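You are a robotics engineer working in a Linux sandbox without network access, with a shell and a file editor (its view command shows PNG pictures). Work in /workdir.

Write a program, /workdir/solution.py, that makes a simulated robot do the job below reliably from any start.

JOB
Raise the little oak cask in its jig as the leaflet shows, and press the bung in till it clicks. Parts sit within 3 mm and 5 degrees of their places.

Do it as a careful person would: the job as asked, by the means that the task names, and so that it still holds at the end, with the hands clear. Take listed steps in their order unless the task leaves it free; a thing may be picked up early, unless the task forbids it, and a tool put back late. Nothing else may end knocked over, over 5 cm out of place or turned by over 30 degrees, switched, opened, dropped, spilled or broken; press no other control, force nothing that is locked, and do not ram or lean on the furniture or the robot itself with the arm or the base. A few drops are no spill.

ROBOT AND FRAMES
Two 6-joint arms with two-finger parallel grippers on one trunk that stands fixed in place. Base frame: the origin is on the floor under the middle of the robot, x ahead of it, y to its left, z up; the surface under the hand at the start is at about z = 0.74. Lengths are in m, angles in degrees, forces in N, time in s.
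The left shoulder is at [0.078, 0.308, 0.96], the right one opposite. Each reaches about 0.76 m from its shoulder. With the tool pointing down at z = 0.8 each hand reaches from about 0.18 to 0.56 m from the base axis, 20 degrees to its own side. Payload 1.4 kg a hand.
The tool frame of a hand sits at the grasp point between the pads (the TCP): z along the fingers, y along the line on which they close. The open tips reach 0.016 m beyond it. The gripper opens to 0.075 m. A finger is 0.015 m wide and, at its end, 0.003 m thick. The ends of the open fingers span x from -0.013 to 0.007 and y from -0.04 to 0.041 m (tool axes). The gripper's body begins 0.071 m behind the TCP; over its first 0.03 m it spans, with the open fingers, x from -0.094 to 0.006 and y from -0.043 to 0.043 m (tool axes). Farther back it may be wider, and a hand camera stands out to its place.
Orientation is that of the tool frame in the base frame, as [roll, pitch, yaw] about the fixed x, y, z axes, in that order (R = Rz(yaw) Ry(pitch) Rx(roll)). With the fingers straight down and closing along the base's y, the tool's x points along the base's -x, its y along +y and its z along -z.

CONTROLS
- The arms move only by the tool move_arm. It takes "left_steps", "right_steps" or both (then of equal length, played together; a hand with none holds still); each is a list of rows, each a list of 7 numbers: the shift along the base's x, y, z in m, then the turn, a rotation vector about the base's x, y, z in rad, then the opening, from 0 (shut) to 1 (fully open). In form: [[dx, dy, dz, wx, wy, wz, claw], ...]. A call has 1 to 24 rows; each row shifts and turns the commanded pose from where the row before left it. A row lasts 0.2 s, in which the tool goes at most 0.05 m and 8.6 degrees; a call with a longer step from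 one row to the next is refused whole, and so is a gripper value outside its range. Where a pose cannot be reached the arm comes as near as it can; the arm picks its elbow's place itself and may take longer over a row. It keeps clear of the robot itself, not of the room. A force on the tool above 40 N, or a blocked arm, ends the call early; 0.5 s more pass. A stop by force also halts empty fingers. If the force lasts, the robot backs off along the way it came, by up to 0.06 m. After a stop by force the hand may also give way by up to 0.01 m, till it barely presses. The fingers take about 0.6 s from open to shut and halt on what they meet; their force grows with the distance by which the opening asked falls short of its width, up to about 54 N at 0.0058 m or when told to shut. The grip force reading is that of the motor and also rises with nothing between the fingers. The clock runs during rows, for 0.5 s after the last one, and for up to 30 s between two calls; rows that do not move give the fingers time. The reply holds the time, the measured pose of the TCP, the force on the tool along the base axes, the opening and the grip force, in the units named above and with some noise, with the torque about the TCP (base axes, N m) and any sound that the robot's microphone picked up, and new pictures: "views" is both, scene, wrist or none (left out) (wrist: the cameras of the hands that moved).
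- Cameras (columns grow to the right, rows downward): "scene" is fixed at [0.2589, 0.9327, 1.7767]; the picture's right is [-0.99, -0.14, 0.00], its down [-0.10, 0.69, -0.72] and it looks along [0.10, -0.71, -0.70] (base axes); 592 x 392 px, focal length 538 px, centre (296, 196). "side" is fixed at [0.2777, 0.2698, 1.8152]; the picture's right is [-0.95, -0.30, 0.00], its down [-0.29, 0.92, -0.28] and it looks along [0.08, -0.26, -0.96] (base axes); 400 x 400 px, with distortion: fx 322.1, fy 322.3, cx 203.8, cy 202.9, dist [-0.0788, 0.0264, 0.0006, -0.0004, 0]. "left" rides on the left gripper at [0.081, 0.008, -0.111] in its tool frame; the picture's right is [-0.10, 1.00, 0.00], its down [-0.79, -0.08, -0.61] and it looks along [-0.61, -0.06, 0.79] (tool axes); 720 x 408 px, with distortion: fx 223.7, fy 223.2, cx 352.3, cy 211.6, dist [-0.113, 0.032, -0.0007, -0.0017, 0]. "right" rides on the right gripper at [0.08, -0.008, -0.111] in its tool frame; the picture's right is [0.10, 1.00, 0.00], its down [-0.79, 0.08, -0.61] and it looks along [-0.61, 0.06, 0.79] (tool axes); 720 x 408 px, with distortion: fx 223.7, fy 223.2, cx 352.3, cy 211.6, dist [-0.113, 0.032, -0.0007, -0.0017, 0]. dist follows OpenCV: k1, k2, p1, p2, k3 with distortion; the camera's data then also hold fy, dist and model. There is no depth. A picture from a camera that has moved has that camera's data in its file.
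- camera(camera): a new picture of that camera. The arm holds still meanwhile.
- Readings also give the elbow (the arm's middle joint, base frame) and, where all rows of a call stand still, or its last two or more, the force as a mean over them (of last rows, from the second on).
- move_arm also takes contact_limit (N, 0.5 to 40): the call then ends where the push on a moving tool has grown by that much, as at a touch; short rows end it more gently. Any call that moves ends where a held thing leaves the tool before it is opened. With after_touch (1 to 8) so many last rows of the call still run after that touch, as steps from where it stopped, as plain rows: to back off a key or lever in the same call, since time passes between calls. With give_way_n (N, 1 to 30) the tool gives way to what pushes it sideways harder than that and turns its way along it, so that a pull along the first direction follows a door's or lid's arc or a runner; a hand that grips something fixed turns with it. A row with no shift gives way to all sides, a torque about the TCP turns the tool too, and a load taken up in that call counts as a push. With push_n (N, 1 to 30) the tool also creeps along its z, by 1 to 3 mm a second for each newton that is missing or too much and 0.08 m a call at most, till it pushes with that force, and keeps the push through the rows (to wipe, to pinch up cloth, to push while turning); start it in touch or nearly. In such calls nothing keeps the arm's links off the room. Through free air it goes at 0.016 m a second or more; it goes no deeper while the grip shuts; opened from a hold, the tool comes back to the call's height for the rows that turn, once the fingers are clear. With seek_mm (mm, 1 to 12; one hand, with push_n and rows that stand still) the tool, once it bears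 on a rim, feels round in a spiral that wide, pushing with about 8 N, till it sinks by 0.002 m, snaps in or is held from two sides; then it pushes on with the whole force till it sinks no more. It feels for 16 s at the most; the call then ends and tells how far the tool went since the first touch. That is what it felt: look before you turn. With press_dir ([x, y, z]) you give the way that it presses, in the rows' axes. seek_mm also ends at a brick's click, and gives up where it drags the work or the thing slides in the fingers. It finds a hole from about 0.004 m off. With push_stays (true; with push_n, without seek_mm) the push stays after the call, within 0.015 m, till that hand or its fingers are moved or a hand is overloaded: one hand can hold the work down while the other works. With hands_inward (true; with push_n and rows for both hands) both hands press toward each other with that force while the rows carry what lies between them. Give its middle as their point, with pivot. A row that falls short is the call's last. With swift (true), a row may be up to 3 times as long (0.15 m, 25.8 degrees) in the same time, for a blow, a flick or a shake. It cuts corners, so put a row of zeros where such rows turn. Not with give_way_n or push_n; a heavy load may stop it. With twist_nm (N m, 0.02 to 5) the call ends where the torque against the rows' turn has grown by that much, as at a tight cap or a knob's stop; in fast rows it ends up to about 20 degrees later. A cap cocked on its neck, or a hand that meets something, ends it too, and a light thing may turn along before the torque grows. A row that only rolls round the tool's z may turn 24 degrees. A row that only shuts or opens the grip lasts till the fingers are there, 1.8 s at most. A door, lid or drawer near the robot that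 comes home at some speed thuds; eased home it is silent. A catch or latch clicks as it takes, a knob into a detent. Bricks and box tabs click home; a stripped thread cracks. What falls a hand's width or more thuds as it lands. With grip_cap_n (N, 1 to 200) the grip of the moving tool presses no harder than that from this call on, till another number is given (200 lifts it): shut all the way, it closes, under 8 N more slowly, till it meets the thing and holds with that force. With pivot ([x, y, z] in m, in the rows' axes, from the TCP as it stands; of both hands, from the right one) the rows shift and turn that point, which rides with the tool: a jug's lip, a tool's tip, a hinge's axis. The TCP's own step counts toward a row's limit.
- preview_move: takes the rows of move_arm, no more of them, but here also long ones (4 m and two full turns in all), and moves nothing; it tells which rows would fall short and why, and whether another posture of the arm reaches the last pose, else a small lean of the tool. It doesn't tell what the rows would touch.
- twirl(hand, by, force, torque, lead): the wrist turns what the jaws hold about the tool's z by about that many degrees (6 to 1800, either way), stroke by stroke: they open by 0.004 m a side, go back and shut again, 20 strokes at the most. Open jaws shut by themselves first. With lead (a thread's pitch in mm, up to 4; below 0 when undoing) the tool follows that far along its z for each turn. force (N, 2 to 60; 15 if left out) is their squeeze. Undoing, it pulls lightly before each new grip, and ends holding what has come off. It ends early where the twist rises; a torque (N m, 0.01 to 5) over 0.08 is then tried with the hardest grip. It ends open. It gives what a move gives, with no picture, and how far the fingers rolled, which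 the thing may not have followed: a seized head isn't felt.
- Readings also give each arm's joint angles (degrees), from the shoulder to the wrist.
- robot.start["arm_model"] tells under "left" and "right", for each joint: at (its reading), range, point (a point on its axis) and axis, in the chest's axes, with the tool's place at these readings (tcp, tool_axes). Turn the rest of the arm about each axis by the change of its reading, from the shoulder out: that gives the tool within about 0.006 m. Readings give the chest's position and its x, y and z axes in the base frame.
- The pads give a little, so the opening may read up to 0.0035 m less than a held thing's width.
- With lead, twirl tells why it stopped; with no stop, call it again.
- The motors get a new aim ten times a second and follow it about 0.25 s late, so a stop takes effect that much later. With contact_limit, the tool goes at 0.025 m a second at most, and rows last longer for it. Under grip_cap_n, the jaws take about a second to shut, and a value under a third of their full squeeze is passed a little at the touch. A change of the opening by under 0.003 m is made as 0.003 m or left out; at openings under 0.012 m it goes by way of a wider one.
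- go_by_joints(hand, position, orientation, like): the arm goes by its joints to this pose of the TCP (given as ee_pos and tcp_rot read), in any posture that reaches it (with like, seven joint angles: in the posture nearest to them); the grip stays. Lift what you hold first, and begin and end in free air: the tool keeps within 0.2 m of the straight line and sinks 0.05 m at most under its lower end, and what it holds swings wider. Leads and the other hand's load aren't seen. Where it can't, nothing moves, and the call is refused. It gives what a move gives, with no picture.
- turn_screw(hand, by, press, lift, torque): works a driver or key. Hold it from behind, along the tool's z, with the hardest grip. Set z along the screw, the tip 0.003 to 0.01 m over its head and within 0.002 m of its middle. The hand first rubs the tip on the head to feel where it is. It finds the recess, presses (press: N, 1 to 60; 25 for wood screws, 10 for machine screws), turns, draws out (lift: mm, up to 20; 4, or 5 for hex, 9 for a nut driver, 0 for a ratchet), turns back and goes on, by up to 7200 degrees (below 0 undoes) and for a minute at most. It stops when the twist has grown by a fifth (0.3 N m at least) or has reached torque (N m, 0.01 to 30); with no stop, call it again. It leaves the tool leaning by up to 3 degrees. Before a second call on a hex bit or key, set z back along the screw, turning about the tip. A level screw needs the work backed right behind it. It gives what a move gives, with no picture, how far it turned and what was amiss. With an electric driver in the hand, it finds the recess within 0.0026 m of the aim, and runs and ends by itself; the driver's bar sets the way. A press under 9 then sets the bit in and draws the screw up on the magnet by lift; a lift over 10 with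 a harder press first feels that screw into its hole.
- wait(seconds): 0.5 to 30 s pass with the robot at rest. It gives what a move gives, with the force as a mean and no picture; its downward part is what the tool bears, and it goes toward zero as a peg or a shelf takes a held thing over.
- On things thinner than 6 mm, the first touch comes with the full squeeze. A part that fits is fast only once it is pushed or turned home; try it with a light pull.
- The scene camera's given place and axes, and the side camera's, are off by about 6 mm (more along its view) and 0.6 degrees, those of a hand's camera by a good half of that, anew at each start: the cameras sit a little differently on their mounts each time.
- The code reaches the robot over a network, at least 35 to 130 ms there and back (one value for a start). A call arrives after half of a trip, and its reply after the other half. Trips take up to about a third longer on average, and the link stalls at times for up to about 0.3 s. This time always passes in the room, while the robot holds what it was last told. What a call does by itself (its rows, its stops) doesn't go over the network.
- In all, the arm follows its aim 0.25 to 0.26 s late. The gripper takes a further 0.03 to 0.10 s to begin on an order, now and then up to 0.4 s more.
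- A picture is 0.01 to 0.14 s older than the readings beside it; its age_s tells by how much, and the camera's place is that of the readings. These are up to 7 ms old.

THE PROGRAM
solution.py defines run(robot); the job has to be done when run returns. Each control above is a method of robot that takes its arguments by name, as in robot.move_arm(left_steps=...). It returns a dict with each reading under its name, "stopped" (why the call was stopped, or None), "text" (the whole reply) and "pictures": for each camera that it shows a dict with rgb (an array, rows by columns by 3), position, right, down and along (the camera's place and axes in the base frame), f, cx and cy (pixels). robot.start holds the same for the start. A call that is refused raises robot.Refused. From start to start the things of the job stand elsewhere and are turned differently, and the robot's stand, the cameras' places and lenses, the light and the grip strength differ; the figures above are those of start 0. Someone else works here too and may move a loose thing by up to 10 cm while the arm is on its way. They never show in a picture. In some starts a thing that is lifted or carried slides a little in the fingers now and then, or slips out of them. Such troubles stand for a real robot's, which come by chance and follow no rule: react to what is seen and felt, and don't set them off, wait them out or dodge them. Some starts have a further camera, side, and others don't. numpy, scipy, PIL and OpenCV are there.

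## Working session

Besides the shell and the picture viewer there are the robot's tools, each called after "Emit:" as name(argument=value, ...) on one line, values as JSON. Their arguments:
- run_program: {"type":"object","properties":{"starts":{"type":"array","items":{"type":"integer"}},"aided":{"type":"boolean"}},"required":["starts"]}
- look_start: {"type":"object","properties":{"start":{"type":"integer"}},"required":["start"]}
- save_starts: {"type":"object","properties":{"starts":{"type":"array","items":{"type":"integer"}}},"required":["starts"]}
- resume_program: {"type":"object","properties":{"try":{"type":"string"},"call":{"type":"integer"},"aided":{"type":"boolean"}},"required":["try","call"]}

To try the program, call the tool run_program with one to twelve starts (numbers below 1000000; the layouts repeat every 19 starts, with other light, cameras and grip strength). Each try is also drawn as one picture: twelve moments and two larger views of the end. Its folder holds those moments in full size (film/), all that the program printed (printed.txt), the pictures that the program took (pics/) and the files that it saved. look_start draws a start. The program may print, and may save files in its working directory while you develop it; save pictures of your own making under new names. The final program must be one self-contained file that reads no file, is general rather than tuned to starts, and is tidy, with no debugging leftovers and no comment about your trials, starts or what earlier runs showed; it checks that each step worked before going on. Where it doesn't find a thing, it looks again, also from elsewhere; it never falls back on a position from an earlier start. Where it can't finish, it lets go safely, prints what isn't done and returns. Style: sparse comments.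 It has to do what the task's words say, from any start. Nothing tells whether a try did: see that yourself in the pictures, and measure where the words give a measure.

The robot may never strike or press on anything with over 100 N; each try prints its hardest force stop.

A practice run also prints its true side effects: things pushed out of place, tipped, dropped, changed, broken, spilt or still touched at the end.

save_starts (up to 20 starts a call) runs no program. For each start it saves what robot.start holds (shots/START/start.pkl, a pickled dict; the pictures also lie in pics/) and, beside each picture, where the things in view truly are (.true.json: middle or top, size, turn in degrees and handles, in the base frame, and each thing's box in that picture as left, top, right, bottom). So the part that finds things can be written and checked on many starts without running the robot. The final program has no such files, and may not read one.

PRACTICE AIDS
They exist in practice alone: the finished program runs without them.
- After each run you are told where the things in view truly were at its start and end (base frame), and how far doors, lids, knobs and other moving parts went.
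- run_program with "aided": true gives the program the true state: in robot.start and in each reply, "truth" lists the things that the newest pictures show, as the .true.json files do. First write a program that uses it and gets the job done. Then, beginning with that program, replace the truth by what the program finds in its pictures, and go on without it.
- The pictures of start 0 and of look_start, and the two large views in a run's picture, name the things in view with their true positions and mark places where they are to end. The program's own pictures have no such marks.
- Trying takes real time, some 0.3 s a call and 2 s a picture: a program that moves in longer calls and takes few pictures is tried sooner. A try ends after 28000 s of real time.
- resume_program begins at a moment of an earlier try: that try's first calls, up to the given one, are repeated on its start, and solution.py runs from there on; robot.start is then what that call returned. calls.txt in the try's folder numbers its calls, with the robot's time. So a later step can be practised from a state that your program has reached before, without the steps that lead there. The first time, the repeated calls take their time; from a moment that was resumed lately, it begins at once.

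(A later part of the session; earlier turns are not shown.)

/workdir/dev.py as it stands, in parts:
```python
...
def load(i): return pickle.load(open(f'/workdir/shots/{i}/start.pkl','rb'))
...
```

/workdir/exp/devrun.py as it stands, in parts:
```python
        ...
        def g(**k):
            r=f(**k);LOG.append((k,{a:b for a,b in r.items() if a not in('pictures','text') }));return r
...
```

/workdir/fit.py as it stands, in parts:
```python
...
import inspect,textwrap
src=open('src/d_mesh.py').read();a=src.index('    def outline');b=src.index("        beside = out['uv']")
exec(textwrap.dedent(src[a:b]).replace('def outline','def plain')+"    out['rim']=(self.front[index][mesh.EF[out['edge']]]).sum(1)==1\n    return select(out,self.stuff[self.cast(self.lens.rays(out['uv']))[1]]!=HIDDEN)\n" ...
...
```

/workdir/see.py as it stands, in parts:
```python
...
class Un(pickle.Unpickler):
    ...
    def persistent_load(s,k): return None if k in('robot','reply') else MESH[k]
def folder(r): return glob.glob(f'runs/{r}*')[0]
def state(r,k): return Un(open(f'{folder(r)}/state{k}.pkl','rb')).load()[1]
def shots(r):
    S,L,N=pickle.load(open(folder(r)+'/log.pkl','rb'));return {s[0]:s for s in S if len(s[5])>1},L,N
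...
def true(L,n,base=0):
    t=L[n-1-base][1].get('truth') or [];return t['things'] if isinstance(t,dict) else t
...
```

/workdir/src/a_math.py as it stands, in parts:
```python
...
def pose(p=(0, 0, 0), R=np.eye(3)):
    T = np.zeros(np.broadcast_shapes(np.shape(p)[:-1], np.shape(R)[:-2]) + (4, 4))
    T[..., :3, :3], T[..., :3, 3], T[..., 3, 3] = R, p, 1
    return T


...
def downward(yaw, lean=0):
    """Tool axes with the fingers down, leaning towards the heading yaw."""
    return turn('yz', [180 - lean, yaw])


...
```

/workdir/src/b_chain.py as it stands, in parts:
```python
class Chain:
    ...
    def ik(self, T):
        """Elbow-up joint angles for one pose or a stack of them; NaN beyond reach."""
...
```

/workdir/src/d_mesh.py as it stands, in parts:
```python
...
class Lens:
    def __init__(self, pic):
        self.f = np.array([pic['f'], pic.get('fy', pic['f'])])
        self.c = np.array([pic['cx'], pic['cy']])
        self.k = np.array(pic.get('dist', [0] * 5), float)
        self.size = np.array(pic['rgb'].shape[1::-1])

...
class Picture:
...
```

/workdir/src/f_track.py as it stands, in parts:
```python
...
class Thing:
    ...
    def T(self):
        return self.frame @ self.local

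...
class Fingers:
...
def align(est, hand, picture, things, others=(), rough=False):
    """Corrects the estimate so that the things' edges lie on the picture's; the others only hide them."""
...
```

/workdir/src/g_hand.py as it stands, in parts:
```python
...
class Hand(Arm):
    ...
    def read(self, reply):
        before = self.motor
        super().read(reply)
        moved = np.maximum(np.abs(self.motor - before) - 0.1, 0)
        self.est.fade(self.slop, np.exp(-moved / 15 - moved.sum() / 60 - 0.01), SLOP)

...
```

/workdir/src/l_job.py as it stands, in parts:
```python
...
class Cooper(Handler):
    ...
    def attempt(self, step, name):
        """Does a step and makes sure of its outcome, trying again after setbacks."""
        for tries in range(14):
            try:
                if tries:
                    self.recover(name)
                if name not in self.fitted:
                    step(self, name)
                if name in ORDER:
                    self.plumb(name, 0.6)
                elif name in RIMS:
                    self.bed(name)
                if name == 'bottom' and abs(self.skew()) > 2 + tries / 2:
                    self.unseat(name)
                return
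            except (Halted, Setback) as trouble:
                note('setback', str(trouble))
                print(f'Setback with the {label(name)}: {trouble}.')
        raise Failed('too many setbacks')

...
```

```bash
cd /workdir; for f in runs/0{28,29,30,33,34,36,38}_*/; do n=$(grep -c "left the tool" $f/printed.txt 2>/dev/null); if [ "$n" != "0" ]; then echo "$f $(grep "left the tool" $f/printed.txt | sed 's/Setback with the //; s/:.*//' | tr '\n' ';') => $(grep -v Setback $f/printed.txt | tail -1 | cut -c1-80)"; fi; done; ls -d runs/0{28,29,30,33,34,36,38}_* | wc -l; grep -h "dropped" runs/0{28,29,30,34,36}*/notes.txt | cut -c1-90
```

```text
runs/030_start27/ stave at 100 degrees; => 
runs/030_start30/ waist hoop; => 
runs/030_start31/ stave at 60 degrees; => 5 Failed('a stave has got away')
runs/030_start32/ top hoop; => 
runs/030_start48/ stave at 260 degrees; => 
runs/030_start49/ top hoop; => 
runs/033_start101/ bottom;stave at 300 degrees; => The cask is raised, and the bung is home.
runs/033_start102/ stave at 220 degrees;stave at 220 degrees; => The cask is raised, and the bung is home.
runs/033_start103/ chest hoop;chest hoop;chest hoop;chest hoop;chest hoop;top hoop;top hoop;top hoop; => Stopped: the bung does not sit in its place. Not done: bung.
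runs/036_start101/ stave at 100 degrees;top hoop; => 14 Failed('could not find: small hoop')
runs/036_start103/ chest hoop; => 
runs/036_start21/ stave at 300 degrees; => 
runs/036_start37/ stave at 300 degrees; => 
runs/038_start1/ waist hoop;stave at 300 degrees;stave at 180 degrees; => 
runs/038_start2/ foot hoop; => 1 Failed('could not find: small hoop')
runs/038_start35/ chest hoop; => 
runs/038_start7/ stave at 100 degrees; => 
74
437 dropped stave [ 512.3 -256.4  772.3] [ 510.7 -256.2  747.8]
362 dropped stave [506.3 149.6 773.5] [503.3 148.9 748.2]
476 dropped stave [516.4 207.2 774.2] [510.8 206.7 747.9]
829 dropped bung [524.5 -49.3 884.7] [ 546.1 -466.1  740.2]
967 dropped bung [529.1 -47.  904.6] [533.4 -44.4 904.1]
151 dropped stave [509.8 316.9 772.8] [507.2 315.  748. ]
616 dropped large hoop [ 389.6 -243.   760.3] [ 389.8 -243.4  740.1]
648 dropped large hoop [ 380.7 -235.7  758.8] [ 381.1 -236.8  740.5]
668 dropped large hoop [ 390.7 -196.9  811.6] [ 372.6 -239.3  740.2]
751 dropped small hoop [ 398.8 -382.7  758.1] [ 398.9 -382.1  740. ]
33 dropped small hoop [430.3  72.1 839.1] [384.3 159.6 740.2]
635 dropped small hoop [ 392.5 -431.3  758.9] [ 392.8 -430.3  740.1]
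410 dropped stave [508.8  91.  773.7] [505.5  91.9 748.1]
501 dropped stave [ 514.8 -251.7  772.4] [ 506.3 -251.   747.7]
729 dropped small hoop [540.5 -53.9 895.1] [ 391.8 -434.5  739.9]
397 dropped stave [ 511.  -198.   797.6] [ 506.7 -197.8  747.7]
101 dropped large hoop [403.8 295.  759.6] [402.8 295.2 740.1]
201 dropped stave [471.9 243.8 834.3] [503.2 259.7 747.9]
654 dropped small hoop [539.7 -43.6 897.4] [ 413.3 -448.   739.9]
330 dropped stave [518.7 197.1 775.2] [514.  195.3 747.9]
650 dropped small hoop [ 414.6 -426.7  786.4] [ 413.4 -427.   739.9]
97 dropped bung [536.  -57.4 779.2] [ 512.5 -484.   740.1]
174 dropped bung [539.1 -55.7 776.4] [ 512.5 -484.   740.1]
187 dropped bung [539.2 -61.  790. ] [ 512.5 -484.   740.1]
217 dropped bung [537.9 -56.  777.3] [ 512.5 -484.   740.1]
273 dropped bung [540.1 -54.5 774.3] [ 512.5 -484.   740.1]
292 dropped bung [534.4 -55.6 775. ] [ 512.5 -484.   740.1]
102 dropped bung [542.2 -45.8 776.9] [ 494.  -460.2  740. ]
123 dropped bung [540.9 -46.9 778.7] [ 494.  -460.2  740. ]
145 dropped bung [541.  -47.2 778.3] [ 494.  -460.2  740. ]
206 dropped bung [545.5 -45.4 778.1] [ 494.  -460.2  740. ]
227 dropped bung [544.  -47.6 778.8] [ 494.  -460.2  740. ]
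248 dropped bung [544.3 -49.5 779.3] [ 494.  -460.2  740. ]
314 dropped bung [545.4 -48.4 778. ] [ 494.  -460.2  740. ]
369 dropped bung [544.7 -48.6 779.1] [ 494.  -460.2  740. ]
433 dropped bung [545.2 -46.6 776.6] [ 494.  -460.2  740. ]
139 dropped bung [541.7 -55.6 777.3] [ 380.2 -100.3  741.2]
199 dropped bung [543.1 -57.7 778. ] [ 380.2 -100.3  741.2]
226 dropped bung [542.  -58.4 775.9] [ 380.2 -100.3  741.2]
279 dropped bung [543.2 -58.4 777.7] [ 380.2 -100.3  741.2]
93 dropped bung [531.4 -49.6 777. ] [ 583.  -441.4  740. ]
148 dropped bung [534.6 -50.5 777. ] [ 583.  -441.4  740. ]
175 dropped bung [531.3 -51.7 778.1] [ 583.  -441.4  740. ]
242 dropped bung [533.8 -50.2 777.1] [ 583.  -441.4  740. ]
308 dropped bung [536.6 -50.8 778.4] [ 583.  -441.4  740. ]
341 dropped bung [533.7 -48.9 778.2] [ 583.  -441.4  740. ]
397 dropped bung [528.6 -54.3 779.2] [ 583.  -441.4  740. ]
826 dropped bung [543.9 -52.3 921.5] [ 477.2 -416.8  740.2]
368 dropped stave [ 511.6 -195.   774.8] [ 507.  -195.1  747.9]
665 dropped small hoop [541.3 -58.4 898.5] [ 392.6 -435.2  740. ]
604 dropped large hoop [ 390.8 -245.3  758.9] [ 389.8 -244.7  740.1]
854 dropped bung [549.8 -54.1 905.5] [ 566.9 -371.9  740. ]
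305 dropped stave [ 507.9 -301.9  802.8] [ 506.8 -301.8  747.6]
314 dropped stave [ 505.4 -298.6  772.8] [ 505.9 -297.6  747.7]
848 dropped bung [537.1 -40.5 917.9] [ 613.9 -470.6  740.1]
770 dropped bung [535.5 -48.  908.2] [ 565.3 -403.9  740. ]
```

```bash
cd /workdir; export OMP_NUM_THREADS=1; sed -i "s|def folder(r): return glob.glob(f'runs/{r}\*')\[0\]|def folder(r): return sorted(glob.glob(f'runs/{r}*'))[0]|" see.py; cat > t53.py <<'E'
from see import *
np.set_printoptions(precision=1,suppress=True,linewidth=220)
r=sys.argv[1];S,L,N=shots(r);n0=[n[0] for n in N if n[1]=='STEP' and n[2]==15][0];last=None;ev=[]
for n in sorted(S):
    if n>n0:
        t=true(L,n);g=lambda k:max([x['centre'] for x in t if k in x['name']],key=lambda c:c[2],default=None)
        cur=[g(k) for k in('small','head','bung')]
        if cur[:2]!=last and cur[1] and cur[1][2]>.89: ev.append((n,'   TRUE',cur))
        last=cur[:2]
for n in N:
    if n[0]>n0 and n[1] in('setback','let go','examined','regrip','erect','bung'): ev.append(n)
    if n[0]>n0 and n[1]=='press' and n[2]>=14: ev.append(n[:5]+n[6:])
for e in sorted(ev,key=lambda e:e[0]): print(*['%.2f'%v if isinstance(v,float) else v for v in e])
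E
python3 t53.py 038_start14 | cut -c1-150
```

```text
883    TRUE [[0.543, -0.051, 0.888], [0.546, -0.049, 0.929], [0.516, -0.446, 0.754]]
889    TRUE [[0.543, -0.051, 0.888], [0.548, -0.048, 0.926], [0.516, -0.446, 0.754]]
898    TRUE [[0.543, -0.051, 0.888], [0.55, -0.045, 0.909], [0.516, -0.446, 0.754]]
899 setback injected drop
904    TRUE [[0.543, -0.051, 0.888], [0.55, -0.046, 0.909], [0.516, -0.446, 0.754]]
904 examined head 0.90 315 [7.6 4.6 7.2] 6.40
906 examined head 0.94 333 [7.3 4.7 6.7] 6.00
921    TRUE [[0.543, -0.05, 0.888], [0.549, -0.045, 0.909], [0.516, -0.446, 0.754]]
921 examined head 0.88 290 [6.7 6.5 6.4] 6.32
935 examined head 0.75 304 [7.  5.6 5.3] 5.49
950    TRUE [[0.543, -0.051, 0.888], [0.55, -0.046, 0.909], [0.516, -0.446, 0.754]]
950 examined head 0.83 301 [6.9 5.7 5.8] 5.51
950 setback it does not sit as it should
966    TRUE [[0.543, -0.051, 0.888], [0.545, -0.049, 0.925], [0.516, -0.446, 0.754]]
969    TRUE [[0.543, -0.051, 0.888], [0.542, -0.05, 0.932], [0.516, -0.446, 0.754]]
971    TRUE [[0.543, -0.051, 0.888], [0.541, -0.051, 0.911], [0.516, -0.446, 0.754]]
973    TRUE [[0.543, -0.051, 0.888], [0.544, -0.049, 0.916], [0.516, -0.446, 0.754]]
976    TRUE [[0.543, -0.051, 0.888], [0.543, -0.05, 0.914], [0.516, -0.446, 0.754]]
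982    TRUE [[0.543, -0.05, 0.888], [0.544, -0.049, 0.908], [0.516, -0.446, 0.754]]
986    TRUE [[0.543, -0.05, 0.888], [0.543, -0.049, 0.903], [0.516, -0.446, 0.754]]
986 let go head 0.96 292 [-0.1  0.2  0.   0.   0.  -0. ]
1020    TRUE [[0.542, -0.051, 0.888], [0.543, -0.05, 0.903], [0.542, -0.05, 0.923]]
1020 bung [-0.   1.1  4.7 -2.5  0.3  0.6] 0.95 0.95
1021 erect [2 1] 0.00 0.00
1027 setback the bung has not clicked
1032    TRUE [[0.543, -0.05, 0.888], [0.545, -0.048, 0.907], [0.544, -0.048, 0.928]]
1032 examined bung 0.69 48 [-0.1 -0.3  6.3] 1.61
1034 examined bung 0.90 41 [-0.1 -0.7  6.9] 5.56
1034 setback it does not sit as it should
1045 regrip right 0.00 [ 0.1 -0.9  1.  -7.6 -1.1 -0.6] 0.97 [-0.4 -0.  -0.9  0.2  0.   0.1] -7.64
1049    TRUE [[0.543, -0.05, 0.888], [0.545, -0.049, 0.907], [0.544, -0.049, 0.928]]
1049 erect [-0.  -0.1  0.5 -7.4  0.  -0.1] 0.87 0.89 0.03
1051    TRUE [[0.542, -0.051, 0.888], [0.541, -0.051, 0.903], [0.539, -0.051, 0.925]]
1051 erect [-0.1  0.   0.5  4.8 -1.  -0.1] 0.98 0.93 0.03
1052 erect [2 2] 0.00 0.00
1057 press 14 [-7.0, -3.2, 18.3] [524.7 -57.8 936.2] 
1058 press 16 [-3.5, -1.8, 16.6] [525.9 -57.5 935.1] 
1059 press 18 [-7.7, -3.8, 21.6] [526.4 -57.  934.3] 
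1060 press 20 [-6.0, -3.4, 19.9] [527.1 -57.  933.1] 
1062 setback the bung has not clicked
1067    TRUE [[0.543, -0.05, 0.888], [0.543, -0.049, 0.903], [0.541, -0.05, 0.923]]
1067 examined bung 1.00 39 [-0.3 -1.4  6.9] 7.35
1069 examined bung 1.00 42 [-0.5 -1.7  7.2] 8.30
1069 setback it does not sit as it should
1077 regrip right 0.01 [-0.  -1.4  1.   8.3 -1.3 -0.4] 1.00 [-0.  -0.6 -0.3  0.2 -0.5 -0. ] 8.33
1081    TRUE [[0.543, -0.05, 0.888], [0.544, -0.05, 0.903], [0.541, -0.051, 0.924]]
1081 erect [ 0.1  0.3  0.4  8.6 -0.4  0. ] 0.92 0.92 0.03
1082 erect [2 3] 0.00 0.00
1087 press 14 [-3.1, -1.4, 15.2] [526.7 -57.8 937. ] 
1088 press 16 [-4.9, -1.6, 18.2] [526.6 -57.7 935.8] 
1089 press 18 [-3.3, -1.8, 21.8] [525.6 -58.5 932.4] 
1090 press 20 [-3.9, -2.2, 23.0] [525.8 -58.9 929.5] 
1091 press 22 [-3.7, -1.9, 26.3] [526.5 -58.2 923.6] 
1093 setback the bung has not clicked
1098 examined bung 1.00 38 [-0.2 -0.3  6.7] 8.94
1100 examined bung 1.00 36 [-0.2 -0.5  6.9] 9.67
1100 setback it does not sit as it should
1119 regrip right 0.02 [ 0.1 -0.3  1.   9.9  0.3  0.6] 1.00 [ 0.6 -0.6  0.7  0.6  0.  -0. ] 9.85
1123 erect [ 0.3  0.5  0.6 10.2 -0.2  0. ] 0.96 0.92 0.03
1124 erect [2 4] 0.00 0.00
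1129 press 14 [-4.7, -2.0, 17.0] [529.  -58.2 935.9] 
1130 press 16 [-3.1, -2.7, 19.5] [529.1 -58.6 934.3] 
1131 press 18 [-3.0, -0.1, 21.7] [528.7 -59.1 930.3] 
1132 press 20 [-2.4, -1.5, 23.5] [532.1 -57.6 925.1] snap
1137    TRUE [[0.543, -0.05, 0.888], [0.545, -0.05, 0.903], [0.545, -0.05, 0.917]]
1137 let go bung 0.98 41 [ 0.2  0.5  0.  -0.   0.   0.1]
```

```bash
cd /workdir; export OMP_NUM_THREADS=1; python3 t53.py 038_start102 | grep -v "examined\|not sit" | cut -c1-150 | tail -72; python3 t53.py 038_start101 | grep -v "examined\|not sit" | cut -c1-150 | tail -18
```

```text
746    TRUE [[0.541, -0.049, 0.888], [0.542, -0.049, 0.929], [0.523, -0.454, 0.754]]
748    TRUE [[0.541, -0.049, 0.888], [0.542, -0.05, 0.912], [0.523, -0.454, 0.754]]
752    TRUE [[0.541, -0.049, 0.888], [0.542, -0.047, 0.914], [0.523, -0.454, 0.754]]
755    TRUE [[0.541, -0.049, 0.888], [0.542, -0.049, 0.914], [0.523, -0.454, 0.754]]
763    TRUE [[0.541, -0.05, 0.888], [0.542, -0.049, 0.903], [0.523, -0.454, 0.754]]
767 let go head 0.96 283 [0.2 0.5 0.1 0.1 0.  0.1]
797    TRUE [[0.541, -0.049, 0.888], [0.542, -0.049, 0.903], [0.542, -0.049, 0.922]]
797 bung [ 0.1  1.9  4.2 -3.4  0.2  0.2] 0.86 0.96
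798 erect [2 1] 0.00 0.00
803    TRUE [[0.541, -0.049, 0.888], [0.541, -0.05, 0.903], [0.541, -0.05, 0.923]]
804 setback the bung has not clicked
809    TRUE [[0.542, -0.049, 0.888], [0.545, -0.048, 0.907], [0.545, -0.048, 0.928]]
818 regrip right 0.00 [ 0.2  0.2  0.9 -7.9  0.1 -1.1] 0.96 [-0.5 -0.2 -1.   0.1 -0.6 -0.1] -7.92
822 erect [ 0.2  0.4  0.6 -8.   0.3 -0.1] 0.97 0.80 0.03
824    TRUE [[0.541, -0.05, 0.888], [0.54, -0.05, 0.903], [0.539, -0.051, 0.925]]
824 erect [ 0.1  0.3  1.6  4.7 -0.2  0.6] 0.97 0.98 0.03
825 erect [2 2] 0.00 0.00
830 press 14 [-6.0, -2.4, 13.8] [531.3 -56.6 940.1] 
831 press 16 [-5.5, -3.8, 16.8] [532.  -56.1 939.3] 
832 press 18 [-5.7, -3.1, 18.8] [532.9 -55.6 938.6] 
833 press 20 [-6.1, -3.1, 20.3] [533.6 -55.3 936.2] 
834 press 22 [-6.9, -2.5, 22.9] [533.5 -55.3 931.2] 
835 press 24 [-8.5, -3.6, 24.6] [533.5 -55.1 929.4] 
836 press 26 [-8.9, -4.1, 26.1] [534.1 -54.9 928.6] 
837 setback the bung has not clicked
842    TRUE [[0.542, -0.05, 0.888], [0.542, -0.049, 0.903], [0.541, -0.05, 0.922]]
853 regrip right 0.02 [ 0.2 -1.3 -0.9  3.1  0.6  1.7] 0.97 [-0.3 -0.7 -0.5  0.4 -0.1 -0.3] 3.10
857    TRUE [[0.542, -0.05, 0.888], [0.543, -0.05, 0.903], [0.542, -0.051, 0.922]]
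857 erect [ 0.5 -0.6 -0.9  3.2  0.  -0.1] 0.93 0.97 0.03
858 erect [2 3] 0.00 0.00
863 press 14 [-4.0, -2.4, 17.2] [535.  -57.1 939.4] 
864 press 16 [-2.7, -1.8, 19.7] [534.8 -57.3 938.2] 
865 press 18 [-5.2, -2.3, 22.3] [534.2 -58.2 935.5] 
866 press 20 [-5.5, -2.9, 22.9] [533.4 -57.8 929.6] 
868 setback the bung has not clicked
873    TRUE [[0.543, -0.05, 0.888], [0.544, -0.05, 0.903], [0.542, -0.05, 0.921]]
887 regrip right 0.04 [-0.  -0.8 -1.4  4.4  0.7  0.3] 0.98 [ 0.5 -0.2 -0.5  0.3  0.1 -0. ] 4.43
891    TRUE [[0.543, -0.05, 0.888], [0.544, -0.049, 0.903], [0.543, -0.05, 0.922]]
891 erect [ 0.1 -0.6 -1.3  4.2  0.2 -0.1] 1.00 0.96 0.03
892 erect [2 4] 0.00 0.00
897 press 14 [-5.2, -3.3, 18.2] [533.8 -56.6 939.4] 
898 press 16 [-4.3, -3.6, 21.0] [533.3 -56.6 938.4] 
899 press 18 [-4.3, -2.1, 22.3] [532.3 -57.4 936. ] 
900 press 20 [-4.6, -4.0, 23.8] [531.7 -57.2 930.3] 
902 setback the bung has not clicked
907    TRUE [[0.543, -0.049, 0.888], [0.544, -0.049, 0.903], [0.543, -0.05, 0.921]]
919 regrip right 0.04 [ 0.1 -0.6 -1.6  4.6  0.3 -0. ] 0.95 [ 0.5  0.  -0.7  0.5 -0.1 -0. ] 4.57
923 erect [ 0.1 -0.8 -1.3  4.5  0.1 -0. ] 0.97 0.95 0.03
924 erect [2 5] 0.00 0.00
929 press 14 [-1.7, -1.3, 17.2] [534.2 -56.3 939.5] 
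930 press 16 [-2.0, -1.6, 20.4] [533.5 -56.5 938.3] 
931 press 18 [-3.8, -1.4, 20.7] [532.7 -57.1 936.7] 
932 press 20 [-5.1, -3.8, 22.2] [532.3 -56.9 933.6] 
933 press 22 [-6.9, -3.2, 23.5] [532.2 -56.8 929.1] 
935 setback the bung has not clicked
954 regrip right 0.04 [-0.1 -0.7 -1.7  4.   0.6 -0. ] 0.95 [ 0.6 -0.1  1.2  0.5  0.5 -0. ] 3.97
958 erect [ 0.  -0.7 -1.2  4.2 -0.   0. ] 0.97 0.93 0.03
959 erect [2 6] 0.00 0.00
964 press 14 [-3.3, -0.7, 18.9] [535.7 -54.8 939.2] 
965 press 16 [-3.6, -1.9, 20.0] [535.2 -55.5 937.8] 
966 press 18 [-5.9, -2.7, 22.3] [534.1 -55.9 935.1] 
967 press 20 [-3.3, -1.1, 23.7] [533.7 -56.3 930.5] 
973 let go bung 0.98 42 [0.1 0.1 0.  0.  0.  0.1]
961    TRUE [[0.541, -0.05, 0.888], [0.542, -0.049, 0.903], [0.507, -0.443, 0.754]]
961 let go head 0.97 268 [-0.4  0.   0.  -0.   0.  -0.1]
1000    TRUE [[0.541, -0.051, 0.888], [0.541, -0.05, 0.903], [0.541, -0.05, 0.922]]
1000 bung [-0.1  1.2  4.6 -2.7 -0.1  0.1] 0.96 0.97
1001 erect [2 1] 0.00 0.00
1006    TRUE [[0.541, -0.051, 0.888], [0.542, -0.05, 0.903], [0.542, -0.05, 0.923]]
1007 setback the bung has not clicked
1012    TRUE [[0.542, -0.05, 0.888], [0.543, -0.049, 0.903], [0.544, -0.048, 0.923]]
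1020 regrip right 0.02 [ 0.1 -0.7  0.6 -8.8 -1.3 -0.2] 0.96 [-0.4 -0.4 -0.6  0.2 -0.3 -0. ] -8.77
1024    TRUE [[0.542, -0.05, 0.888], [0.543, -0.05, 0.903], [0.545, -0.049, 0.924]]
1024 erect [ 0.1 -0.   0.3 -8.8 -0.2 -0.1] 0.91 0.97 0.03
1026    TRUE [[0.542, -0.05, 0.888], [0.541, -0.049, 0.903], [0.541, -0.049, 0.924]]
1026 erect [-0.1  0.2  0.4  1.1 -0.2 -0. ] 0.84 0.97 0.03
1027 erect [2 2] 0.00 0.00
1032 press 14 [-4.8, -2.4, 14.1] [528.6 -56.1 935.1] 
1033 press 16 [-4.7, -2.6, 15.0] [529.4 -56.3 930.1] snap
1038    TRUE [[0.543, -0.05, 0.888], [0.542, -0.049, 0.903], [0.542, -0.049, 0.917]]
1038 let go bung 0.98 46 [ 0.   0.   0.   0.  -0.  -0.1]
```

```bash
cd /workdir; cat src/c_arm.py; cat exp/inject.py; sed -n 1,30p src/a_math.py
```

```text
OPEN = 0.075
MASSES = np.array([1.0, 0.45, 0.4, 0.6])
# For each joint, in degrees and degrees per N m of load: its lag in motion, the kick that frees it, and its droop.
FRICTION = np.array([(0.33, 0.46, 0.49, 0.51, 0.55, 0.54), (0, 0.11, 0.09, 0.65, 1.36, 0)])
STICTION = np.array([(0.35, -0.2, 0.8, 1.0, 1.15, 1.1), (0, 0.3, 0.2, 1.0, 2.4, 0)])
DROOP = np.array([0, 0.04, 0.07, 0.11, 0.9, 0])
# Its free play, how far it goes for a degree of kick beyond that, and the scatter of such a step.
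PLAY = np.array([0.175, 0.075, 0.01, 0.03, 0.1, 0.07])
GAIN = np.array([1, 0.7, 0.6, 0.5, 0.57, 0.57])
SCATTER = np.array([0.1, 0.13, 0.25, 0.14, 0.07, 0.08])
# How closely it comes to rest where it should.
RESTING = np.array([0.15, 0.27, 0.45, 0.42, 0.2, 0.2])


class Halted(Exception):
    """The robot ended a call early."""


class Arm:
    """One arm, driven in joint space so that the joints' friction and play can be made up for."""

    def __init__(self, robot, name):
        self.robot, self.name = robot, name
        self.chain = Chain(robot.start['arm_model'][name], pose(robot.start['chest position']))
        self.aim, self.doubt, self.mate = self.reading(robot.start), np.zeros((6, 6)), None
        self.q = self.motor = self.angles(robot.start)
        self.reply, self.width, self.opening = robot.start, robot.start[name + '_width'], OPEN
        self.lag, self.kick = np.zeros((2, 6)), np.zeros((2, 6))
        self.heard, self.lost = '', False

    def reading(self, reply):
        return pose(reply[self.name + '_ee_pos'], turn('xyz', reply[self.name + '_tcp_rot']))

    def angles(self, reply):
        """The motors' angles, refined by the reading of the tool's pose."""
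        q, noise = np.array(reply[self.name + '_joint angles'])[Chain.USED], spread(0.17, 0.04)
        miss, J = gap(self.chain.fk(q), self.reading(reply)), self.chain.jacobian(q) / noise[:, None]
        return q + np.linalg.solve(J.T @ J + np.eye(6) / 0.035 ** 2, J.T @ (miss / noise))

    def read(self, reply):
        self.reply, self.width = reply, reply[self.name + '_width']
        before, self.motor = self.motor, self.angles(reply)
        moved = np.where(np.abs(self.motor - before) > 0.08, self.motor - before, 0)
        self.q = self.motor + np.clip(self.q - before - moved, -PLAY, PLAY)

    def call(self, rows, **options):
        rows = [[*np.array(v, float).tolist(), float(self.opening / OPEN)] for v in rows]
        reply = self.robot.move_arm(**{self.name + '_steps': rows}, **options)
        self.read(reply)
        self.heard += reply.get('heard') or ''
        if reply['stopped']:
            self.lost |= 'left the tool' in reply['stopped']
            self.mate.read(reply)
            self.mate.forget()
        if reply['stopped'] or 'out of reach' in reply['text']:
            self.forget()
            raise Halted(reply['stopped'] or 'a pose was out of reach')

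    def forget(self):
        """A stop leaves the commanded pose at about the measured one."""
        self.aim, self.doubt = self.reading(self.reply), np.diag(spread(2, 0.4) ** 2)

    def recall(self, miss, moved):
        """Where the joints come to rest tells where the commanded pose really is."""
        H = inv(self.chain.jacobian(self.q))[moved]
        gain = self.doubt @ H.T @ inv(H @ self.doubt @ H.T + np.diag(RESTING[moved] ** 2))
        self.aim, self.doubt = nudge(self.aim, gain @ miss[moved]), self.doubt - gain @ H @ self.doubt

    def send(self, aims, **options):
        rows = []
        aims = np.clip(aims, *(self.chain.range + (0.3, -0.3)).T)
        aims[:, 2] = np.maximum(aims[:, 2], 22)
        for T in self.chain.fk(aims):
            v = gap(self.aim, T)
            for left in range(int(max(norm(v[:3]) / 0.048, norm(v[3:]) / 0.145)) + 1, 0, -1):
                v = gap(self.aim, T) / left
                # The robot takes rows to 0.1 mm and 0.01 degrees.
                rows.append(np.r_[v[:3].round(4), np.radians(np.degrees(v[3:]).round(2))])
                self.aim = nudge(self.aim, rows[-1])
        for part in np.array_split(rows, (len(rows) + 23) // 24):
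            self.call(part, **options)

    def torque(self, q):
        """Rough torque of the arm's own weight about each joint."""
        T, p, axes = self.chain.frames(q)
        wrist = apply(T, self.chain.wrist)
        middles = np.array([(p[2] + p[3]) / 2, (p[3] + wrist) / 2, wrist, apply(T, (-0.04, 0, -0.1))])
        carried = np.arange(6)[:, None] <= np.arange(2, 6)
        levers = ((middles - p[:, None]) * (MASSES * carried)[..., None]).sum(1)
        return (np.cross(levers, (0, 0, -9.81)) * axes).sum(1)

    def lead(self, q, way=0, table=FRICTION):
        """How far the aim has to be ahead of each motor to move it this way, or to leave it at ease."""
        load = self.torque(q)
        return way * (table[0] + table[1] * np.abs(load)) - DROOP * load

    def follow(self, path, rest=3, **options):
        """Goes along joint angles, one for each row, leading every joint by its lag."""
        aims, last, begun, way = [], self.q, self.q, np.zeros(6)
        for q in path:
            now = np.where(np.abs(q - last) > 0.02, np.sign(q - last), way)
            begun, way = np.where(now == way, begun, last), now
            side = (way > 0).astype(int), np.arange(6)
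            lead = self.lead(q, way) + np.where(way == 0, self.motor - self.q, way * PLAY + self.lag[side])
            aims += [q + lead] if aims else [last + lead, q + lead]
            last = q
        self.send(aims + aims[-1:] * rest, **options)
        moved = (self.motor - begun) * way > 0.5
        self.q = np.where(moved, self.motor - way * PLAY, self.q)
        if rest and np.abs(last - self.q).max() < 2.5:
            self.recall(self.q - last, moved)
        if rest and np.abs(last - self.q).max() < 1.2:
            self.lag[side] += 0.06 * moved * (last - self.q)

    def tap(self, change):
        """Small steps of some joints, each by a kick that lasts one row."""
        way, before = np.sign(change), self.motor
        side = (way > 0).astype(int), np.arange(6)
        goal = np.where(way == 0, before, self.q + change + way * PLAY)
        size = np.abs(goal - before)
        kick = before + self.lead(goal, way, STICTION) + way * (size / GAIN + self.kick[side])
        rest = goal + self.lead(goal)
        rest[0] = kick[0]
        self.send([kick, rest, rest])
        self.kick *= 0.98
        self.kick[side] += np.abs(way) * np.clip(0.5 * (size - (self.motor - before) * way), -0.15, 0.15)
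        self.kick = np.clip(self.kick, -0.4, 0.7)

    def relax(self):
        self.send([self.motor + self.lead(self.motor)])

    def fingers(self, opening, **options):
        self.opening = min(opening, OPEN)
        self.call(np.zeros((2, 6)), **options)

    def clicked(self):
        return 'snap' in self.heard or 'click' in self.heard

    def photo(self):
        self.call(np.zeros((1, 6)), views='wrist')
        return Picture(self.reply['pictures'][self.name])
# practice only: lets go of a part on the way, to try the recovery
DROPS={};RNG=[None]
_bring=Cooper.bring;_follow=Arm.follow;ARMED=[None]
def bring(self,hand,seat,ways):
    if RNG[0] is None: RNG[0]=np.random.default_rng(int(abs(self.left.robot.start['left_ee_pos'][0])*1e4))
    key=len(self.fitted)
    if hand.held.kind in DROP_KINDS and key not in DROPS: DROPS[key]=1;ARMED[0]=hand
    try: return _bring(self,hand,seat,ways)
    finally: ARMED[0]=None
def follow(self,path,rest=3,**o):
    if ARMED[0] is self:
        ARMED[0]=None;P=np.array([self.tool(q)[:3,3] for q in path]);ok=np.flatnonzero(norm(P[:,:2]-(.54,-.05),axis=1)>.14)
        if len(ok)>2:
            k=RNG[0].integers(2,max(4,ok[-1]//2));_follow(self,path[:k+1],0);self.fingers(self.hold.opening);self.lost=True;note('inject',self.held.T[:3,3]*1000)
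            raise Halted('injected drop')
    return _follow(self,path,rest,**o)
Cooper.bring=bring;Arm.follow=follow
DROP_KINDS=('stave',)
from contextlib import suppress
from copy import copy
from itertools import product

import cv2
import numpy as np
from scipy.optimize import linear_sum_assignment
from scipy.sparse.csgraph import dijkstra
from scipy.spatial import ConvexHull
from scipy.spatial.distance import cdist
from scipy.spatial.transform import Rotation as Rot

MM = 0.001
inv = np.linalg.inv
norm = np.linalg.norm


def pose(p=(0, 0, 0), R=np.eye(3)):
    T = np.zeros(np.broadcast_shapes(np.shape(p)[:-1], np.shape(R)[:-2]) + (4, 4))
    T[..., :3, :3], T[..., :3, 3], T[..., 3, 3] = R, p, 1
    return T


def turn(axis, deg):
    return Rot.from_euler(axis, deg, degrees=True).as_matrix()


def apply(T, X):
    return np.asarray(X) @ T[:3, :3].T + T[:3, 3]
```

```bash
cd /workdir; export OMP_NUM_THREADS=1; python3 - <<'E'
p='src/d_mesh.py';s=open(p).read()
s=s.replace('''    def __init__(self, pic):
        self.lens = Lens(pic)
        self.rgb = cv2.GaussianBlur(pic['rgb'].astype('f4'), (0, 0), 0.6)
''','''    """A camera's picture; of several, the brightest at each pixel."""

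    def __init__(self, *pics):
        self.lens = Lens(pics[0])
        self.rgb = np.max([cv2.GaussianBlur(pic['rgb'].astype('f4'), (0, 0), 0.6) for pic in pics], 0)
''');open(p,'w').write(s)
E
cat > t54.py <<'E'
from see import *
np.set_printoptions(precision=1,suppress=True,linewidth=220)
for r in sys.argv[1:]:
  for f in sorted(glob.glob(f'runs/{r}*')):
    out=[]
    for name in 'left','right':
        job=Un(open(f'{f}/state0.pkl','rb')).load()[1];h=getattr(job,name);j1=Un(open(f'{f}/state1.pkl','rb')).load()[1];h1=getattr(j1,name)
        fs=sorted(glob.glob(f'{f}/pics/*_{name}.png'),key=lambda f:int(os.path.basename(f).split('_')[0]))[:4]
        h.q=h.chain.ik(pose((.35,h.T[1,3]*.5,1.0),downward(0,10)));F=Fingers(h)
        align(job.est,h,Picture(*map(pic,fs)),[F],rough=True)
        out+=['%.2f'%F.seen,job.est.x[h.seat][:3]*1000,(job.est.x[h.seat]-j1.est.x[h1.seat])[:3]*1000]
    print(f[5:],*out)
E
python3 t54.py 038 036 037 030
```

```text
038_start1 0.98 [-1.4  1.9 -1.4] [-0.   0.2  0.1] 0.99 [-3.1  3.6 -8.8] [ 0.8  1.3 -3.2]
038_start100 1.00 [ 3.4  5.4 -0.1] [-0.1  0.   0.2] 1.00 [0.5 0.3 4.4] [-1.8 -0.7  8.8]
038_start101 0.96 [ 1.3  2.5 -4.2] [0.1 0.1 0.3] 1.00 [-0.   3.   3.9] [0.4 0.4 0. ]
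038_start102 1.00 [ 1.3  6.3 -4.4] [0.1 0.2 0.3] 1.00 [-2.5  0.9 -3.2] [-0.   0.1  0.1]
038_start12 1.00 [ 2.7  2.3 -4.9] [-0.  -0.1  0.1] 0.99 [ 0.4 -2.1 -2.4] [-0.   0.   0.6]
038_start14 1.00 [-1.   2.1  0.8] [-0.2  0.1  0.1] 1.00 [3.2 0.4 2.1] [ 0.2 -0.1  0.1]
038_start17 0.98 [ 0.8  2.  -4.2] [0.1 0.2 0. ] 1.00 [-0.4  1.8 -2. ] [0.2 0.1 0.2]
038_start18 1.00 [-0.9  4.5 -5.9] [-0.1 -0.1  0.4] 1.00 [-0.9  2.7 -1.7] [0.7 0.5 0.1]
038_start2 0.99 [ 0.3  4.1 -0.7] [-0.1 -0.1  0.1] 1.00 [-1.5 -0.3  1.2] [0.1 0.2 0. ]
038_start35 0.99 [ 1.9 -1.  -0.7] [0.1 0.1 0.1] 0.96 [ 0.1  0.8 -0.2] [ 0.  -0.4  1.2]
038_start7 0.98 [-1.3 -0.1  3.7] [0. 0. 0.] 0.96 [-2.2  2.1 -2.2] [0.4 0.1 0.1]
038_start9 0.95 [-1.3 -1.5 -3.8] [ 0.2 -0.1  0.3] 1.00 [ 1.2 -0.4 -0.5] [0.3 0.  0.1]
036_start100 1.00 [ 3.4  5.3 -0.1] [ 0.  -0.1  0.3] 1.00 [0.5 0.3 4.4] [ 0.2  0.3 -0. ]
036_start101 0.98 [ 1.3  2.5 -4.2] [0.1 0.1 0.3] 1.00 [-0.   3.1  3.9] [0.5 0.3 0.1]
036_start103 0.98 [-0.2  1.3 -3.7] [-0.1  0.   0.2] 1.00 [1.4 4.9 7.3] [-0.7 -1.   2.6]
036_start104 1.00 [-1.8 -0.5 -1.5] [ 0.1 -0.1  0.1] 1.00 [ 0.7 -0.   5.3] [ 0.2  0.1 -0.1]
036_start105 1.00 [ 0.4  4.6 -0.5] [ 0.1 -0.2  0.2] 1.00 [-3.3  2.6 -1.7] [-0.5  0.   0.3]
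036_start106 0.99 [-0.7  4.6 -4.4] [0.1 0.1 0.1] 1.00 [ 0.7 -0.9 -2.9] [ 0.1 -0.2  0.1]
036_start107 0.99 [ 0.3  0.8 -3.4] [0.1 0.  0. ] 1.00 [-1.   0.4 -6.3] [0.3 0.  0.1]
036_start21 0.99 [1.8 2.2 5.1] [-0.2  0.1  0. ] 1.00 [-3.3  1.  -3.2] [0.3 0.1 0.4]
036_start34 1.00 [ 0.4  1.2 -5.2] [-0.1  0.   0.2] 0.95 [ 0.1 -2.  -1.3] [ 0.1 -0.2  0.1]
036_start35 0.98 [ 1.9 -1.  -0.8] [0.1 0.1 0.1] 0.97 [ 0.1  0.9 -0.2] [ 0.1 -0.2  1. ]
036_start37 1.00 [-2.7  2.3 -4.2] [0.  0.2 0.3] 1.00 [-1.1  2.7 -0.8] [0.8 0.3 0.1]
036_start55 1.00 [-3.   0.1 -2.3] [-0.   0.3  0. ] 1.00 [ 1.6  3.2 -2.4] [0.1 0.1 0.2]
037_start103 0.98 [-0.2  1.3 -3.8] [-0.   0.   0.1] 1.00 [1.4 4.8 7.3] [-0.5 -1.1  2.7]
037_start104 1.00 [-1.8 -0.5 -1.5] [ 0.1 -0.   0.1] 1.00 [ 0.7 -0.   5.3] [ 0.3  0.2 -0.2]
037_start105 1.00 [ 0.4  4.6 -0.5] [ 0.3 -0.2  0.2] 1.00 [-3.3  2.6 -1.7] [-0.6  0.   0.3]
037_start34 1.00 [ 0.5  1.2 -5.2] [-0.1  0.   0.1] 0.96 [ 0.1 -2.  -1.2] [0.2 0.  0.3]
037_start35 0.98 [ 1.9 -1.  -0.8] [0.2 0.1 0. ] 0.97 [ 0.1  0.9 -0.2] [ 0.1 -0.1  0.8]
037_start37 1.00 [-2.7  2.3 -4.1] [-0.   0.1  0.3] 0.97 [-1.1  2.7 -0.7] [0.7 0.4 0.1]
030_start22 0.99 [ 2.4  0.7 -5.9] [-0.1  0.1  0.3] 0.99 [ 0.8  0.1 -2.1] [0.4 0.2 0.1]
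030_start27 0.97 [-0.8  1.1  2.6] [-0.1  0.1  0. ] 1.00 [-3.9  2.5  0.5] [-0.1  0.1  0.2]
030_start29 0.99 [-2.3  2.6  7.2] [-0. -0. -0.] 1.00 [-3.6  0.5  1.6] [0.  0.  0.2]
030_start30 1.00 [ 2.6  3.5 -1.7] [0.1 0.  0.1] 1.00 [2.9 0.4 0.1] [ 0.3 -0.   0. ]
030_start31 1.00 [0.2 4.1 0.5] [-0.  -0.1  0.1] 1.00 [ 1.7 -2.1 -2.7] [0.2 0.2 0.1]
030_start32 1.00 [3.2 1.3 1.3] [-0.1  0.2  0.1] 1.00 [-2.2  0.6 -7.7] [ 0.5 -0.1  0.4]
030_start33 1.00 [ 2.   0.4 -1.9] [ 0.1 -0.2  0.2] 0.98 [ 1.1  2.1 -3.9] [ 0.9 -0.   0.4]
030_start36 1.00 [0.4 0.3 8.8] [-0.1  0.1  0.1] 1.00 [ 2.   0.  -0.7] [-0.2  0.1  0.2]
030_start45 1.00 [-0.4 -1.5 -4. ] [0.  0.1 0.2] 0.98 [0.6 2.6 1.4] [-0.1  0.2  0. ]
030_start48 0.99 [-1.2  1.4 -7.4] [ 0.3 -0.   0.3] 1.00 [-1.4  3.3 -0.2] [-0.6  0.4  0.2]
030_start49 0.98 [ 0.7  1.1 -6.2] [0.2 0.  0.3] 1.00 [-1.2  1.9  1.5] [0.2 0.2 0.1]
030_start55 0.99 [-3.   0.1 -2.3] [-0.   0.2  0.1] 1.00 [ 1.6  3.2 -2.4] [0.1 0.1 0.3]
```

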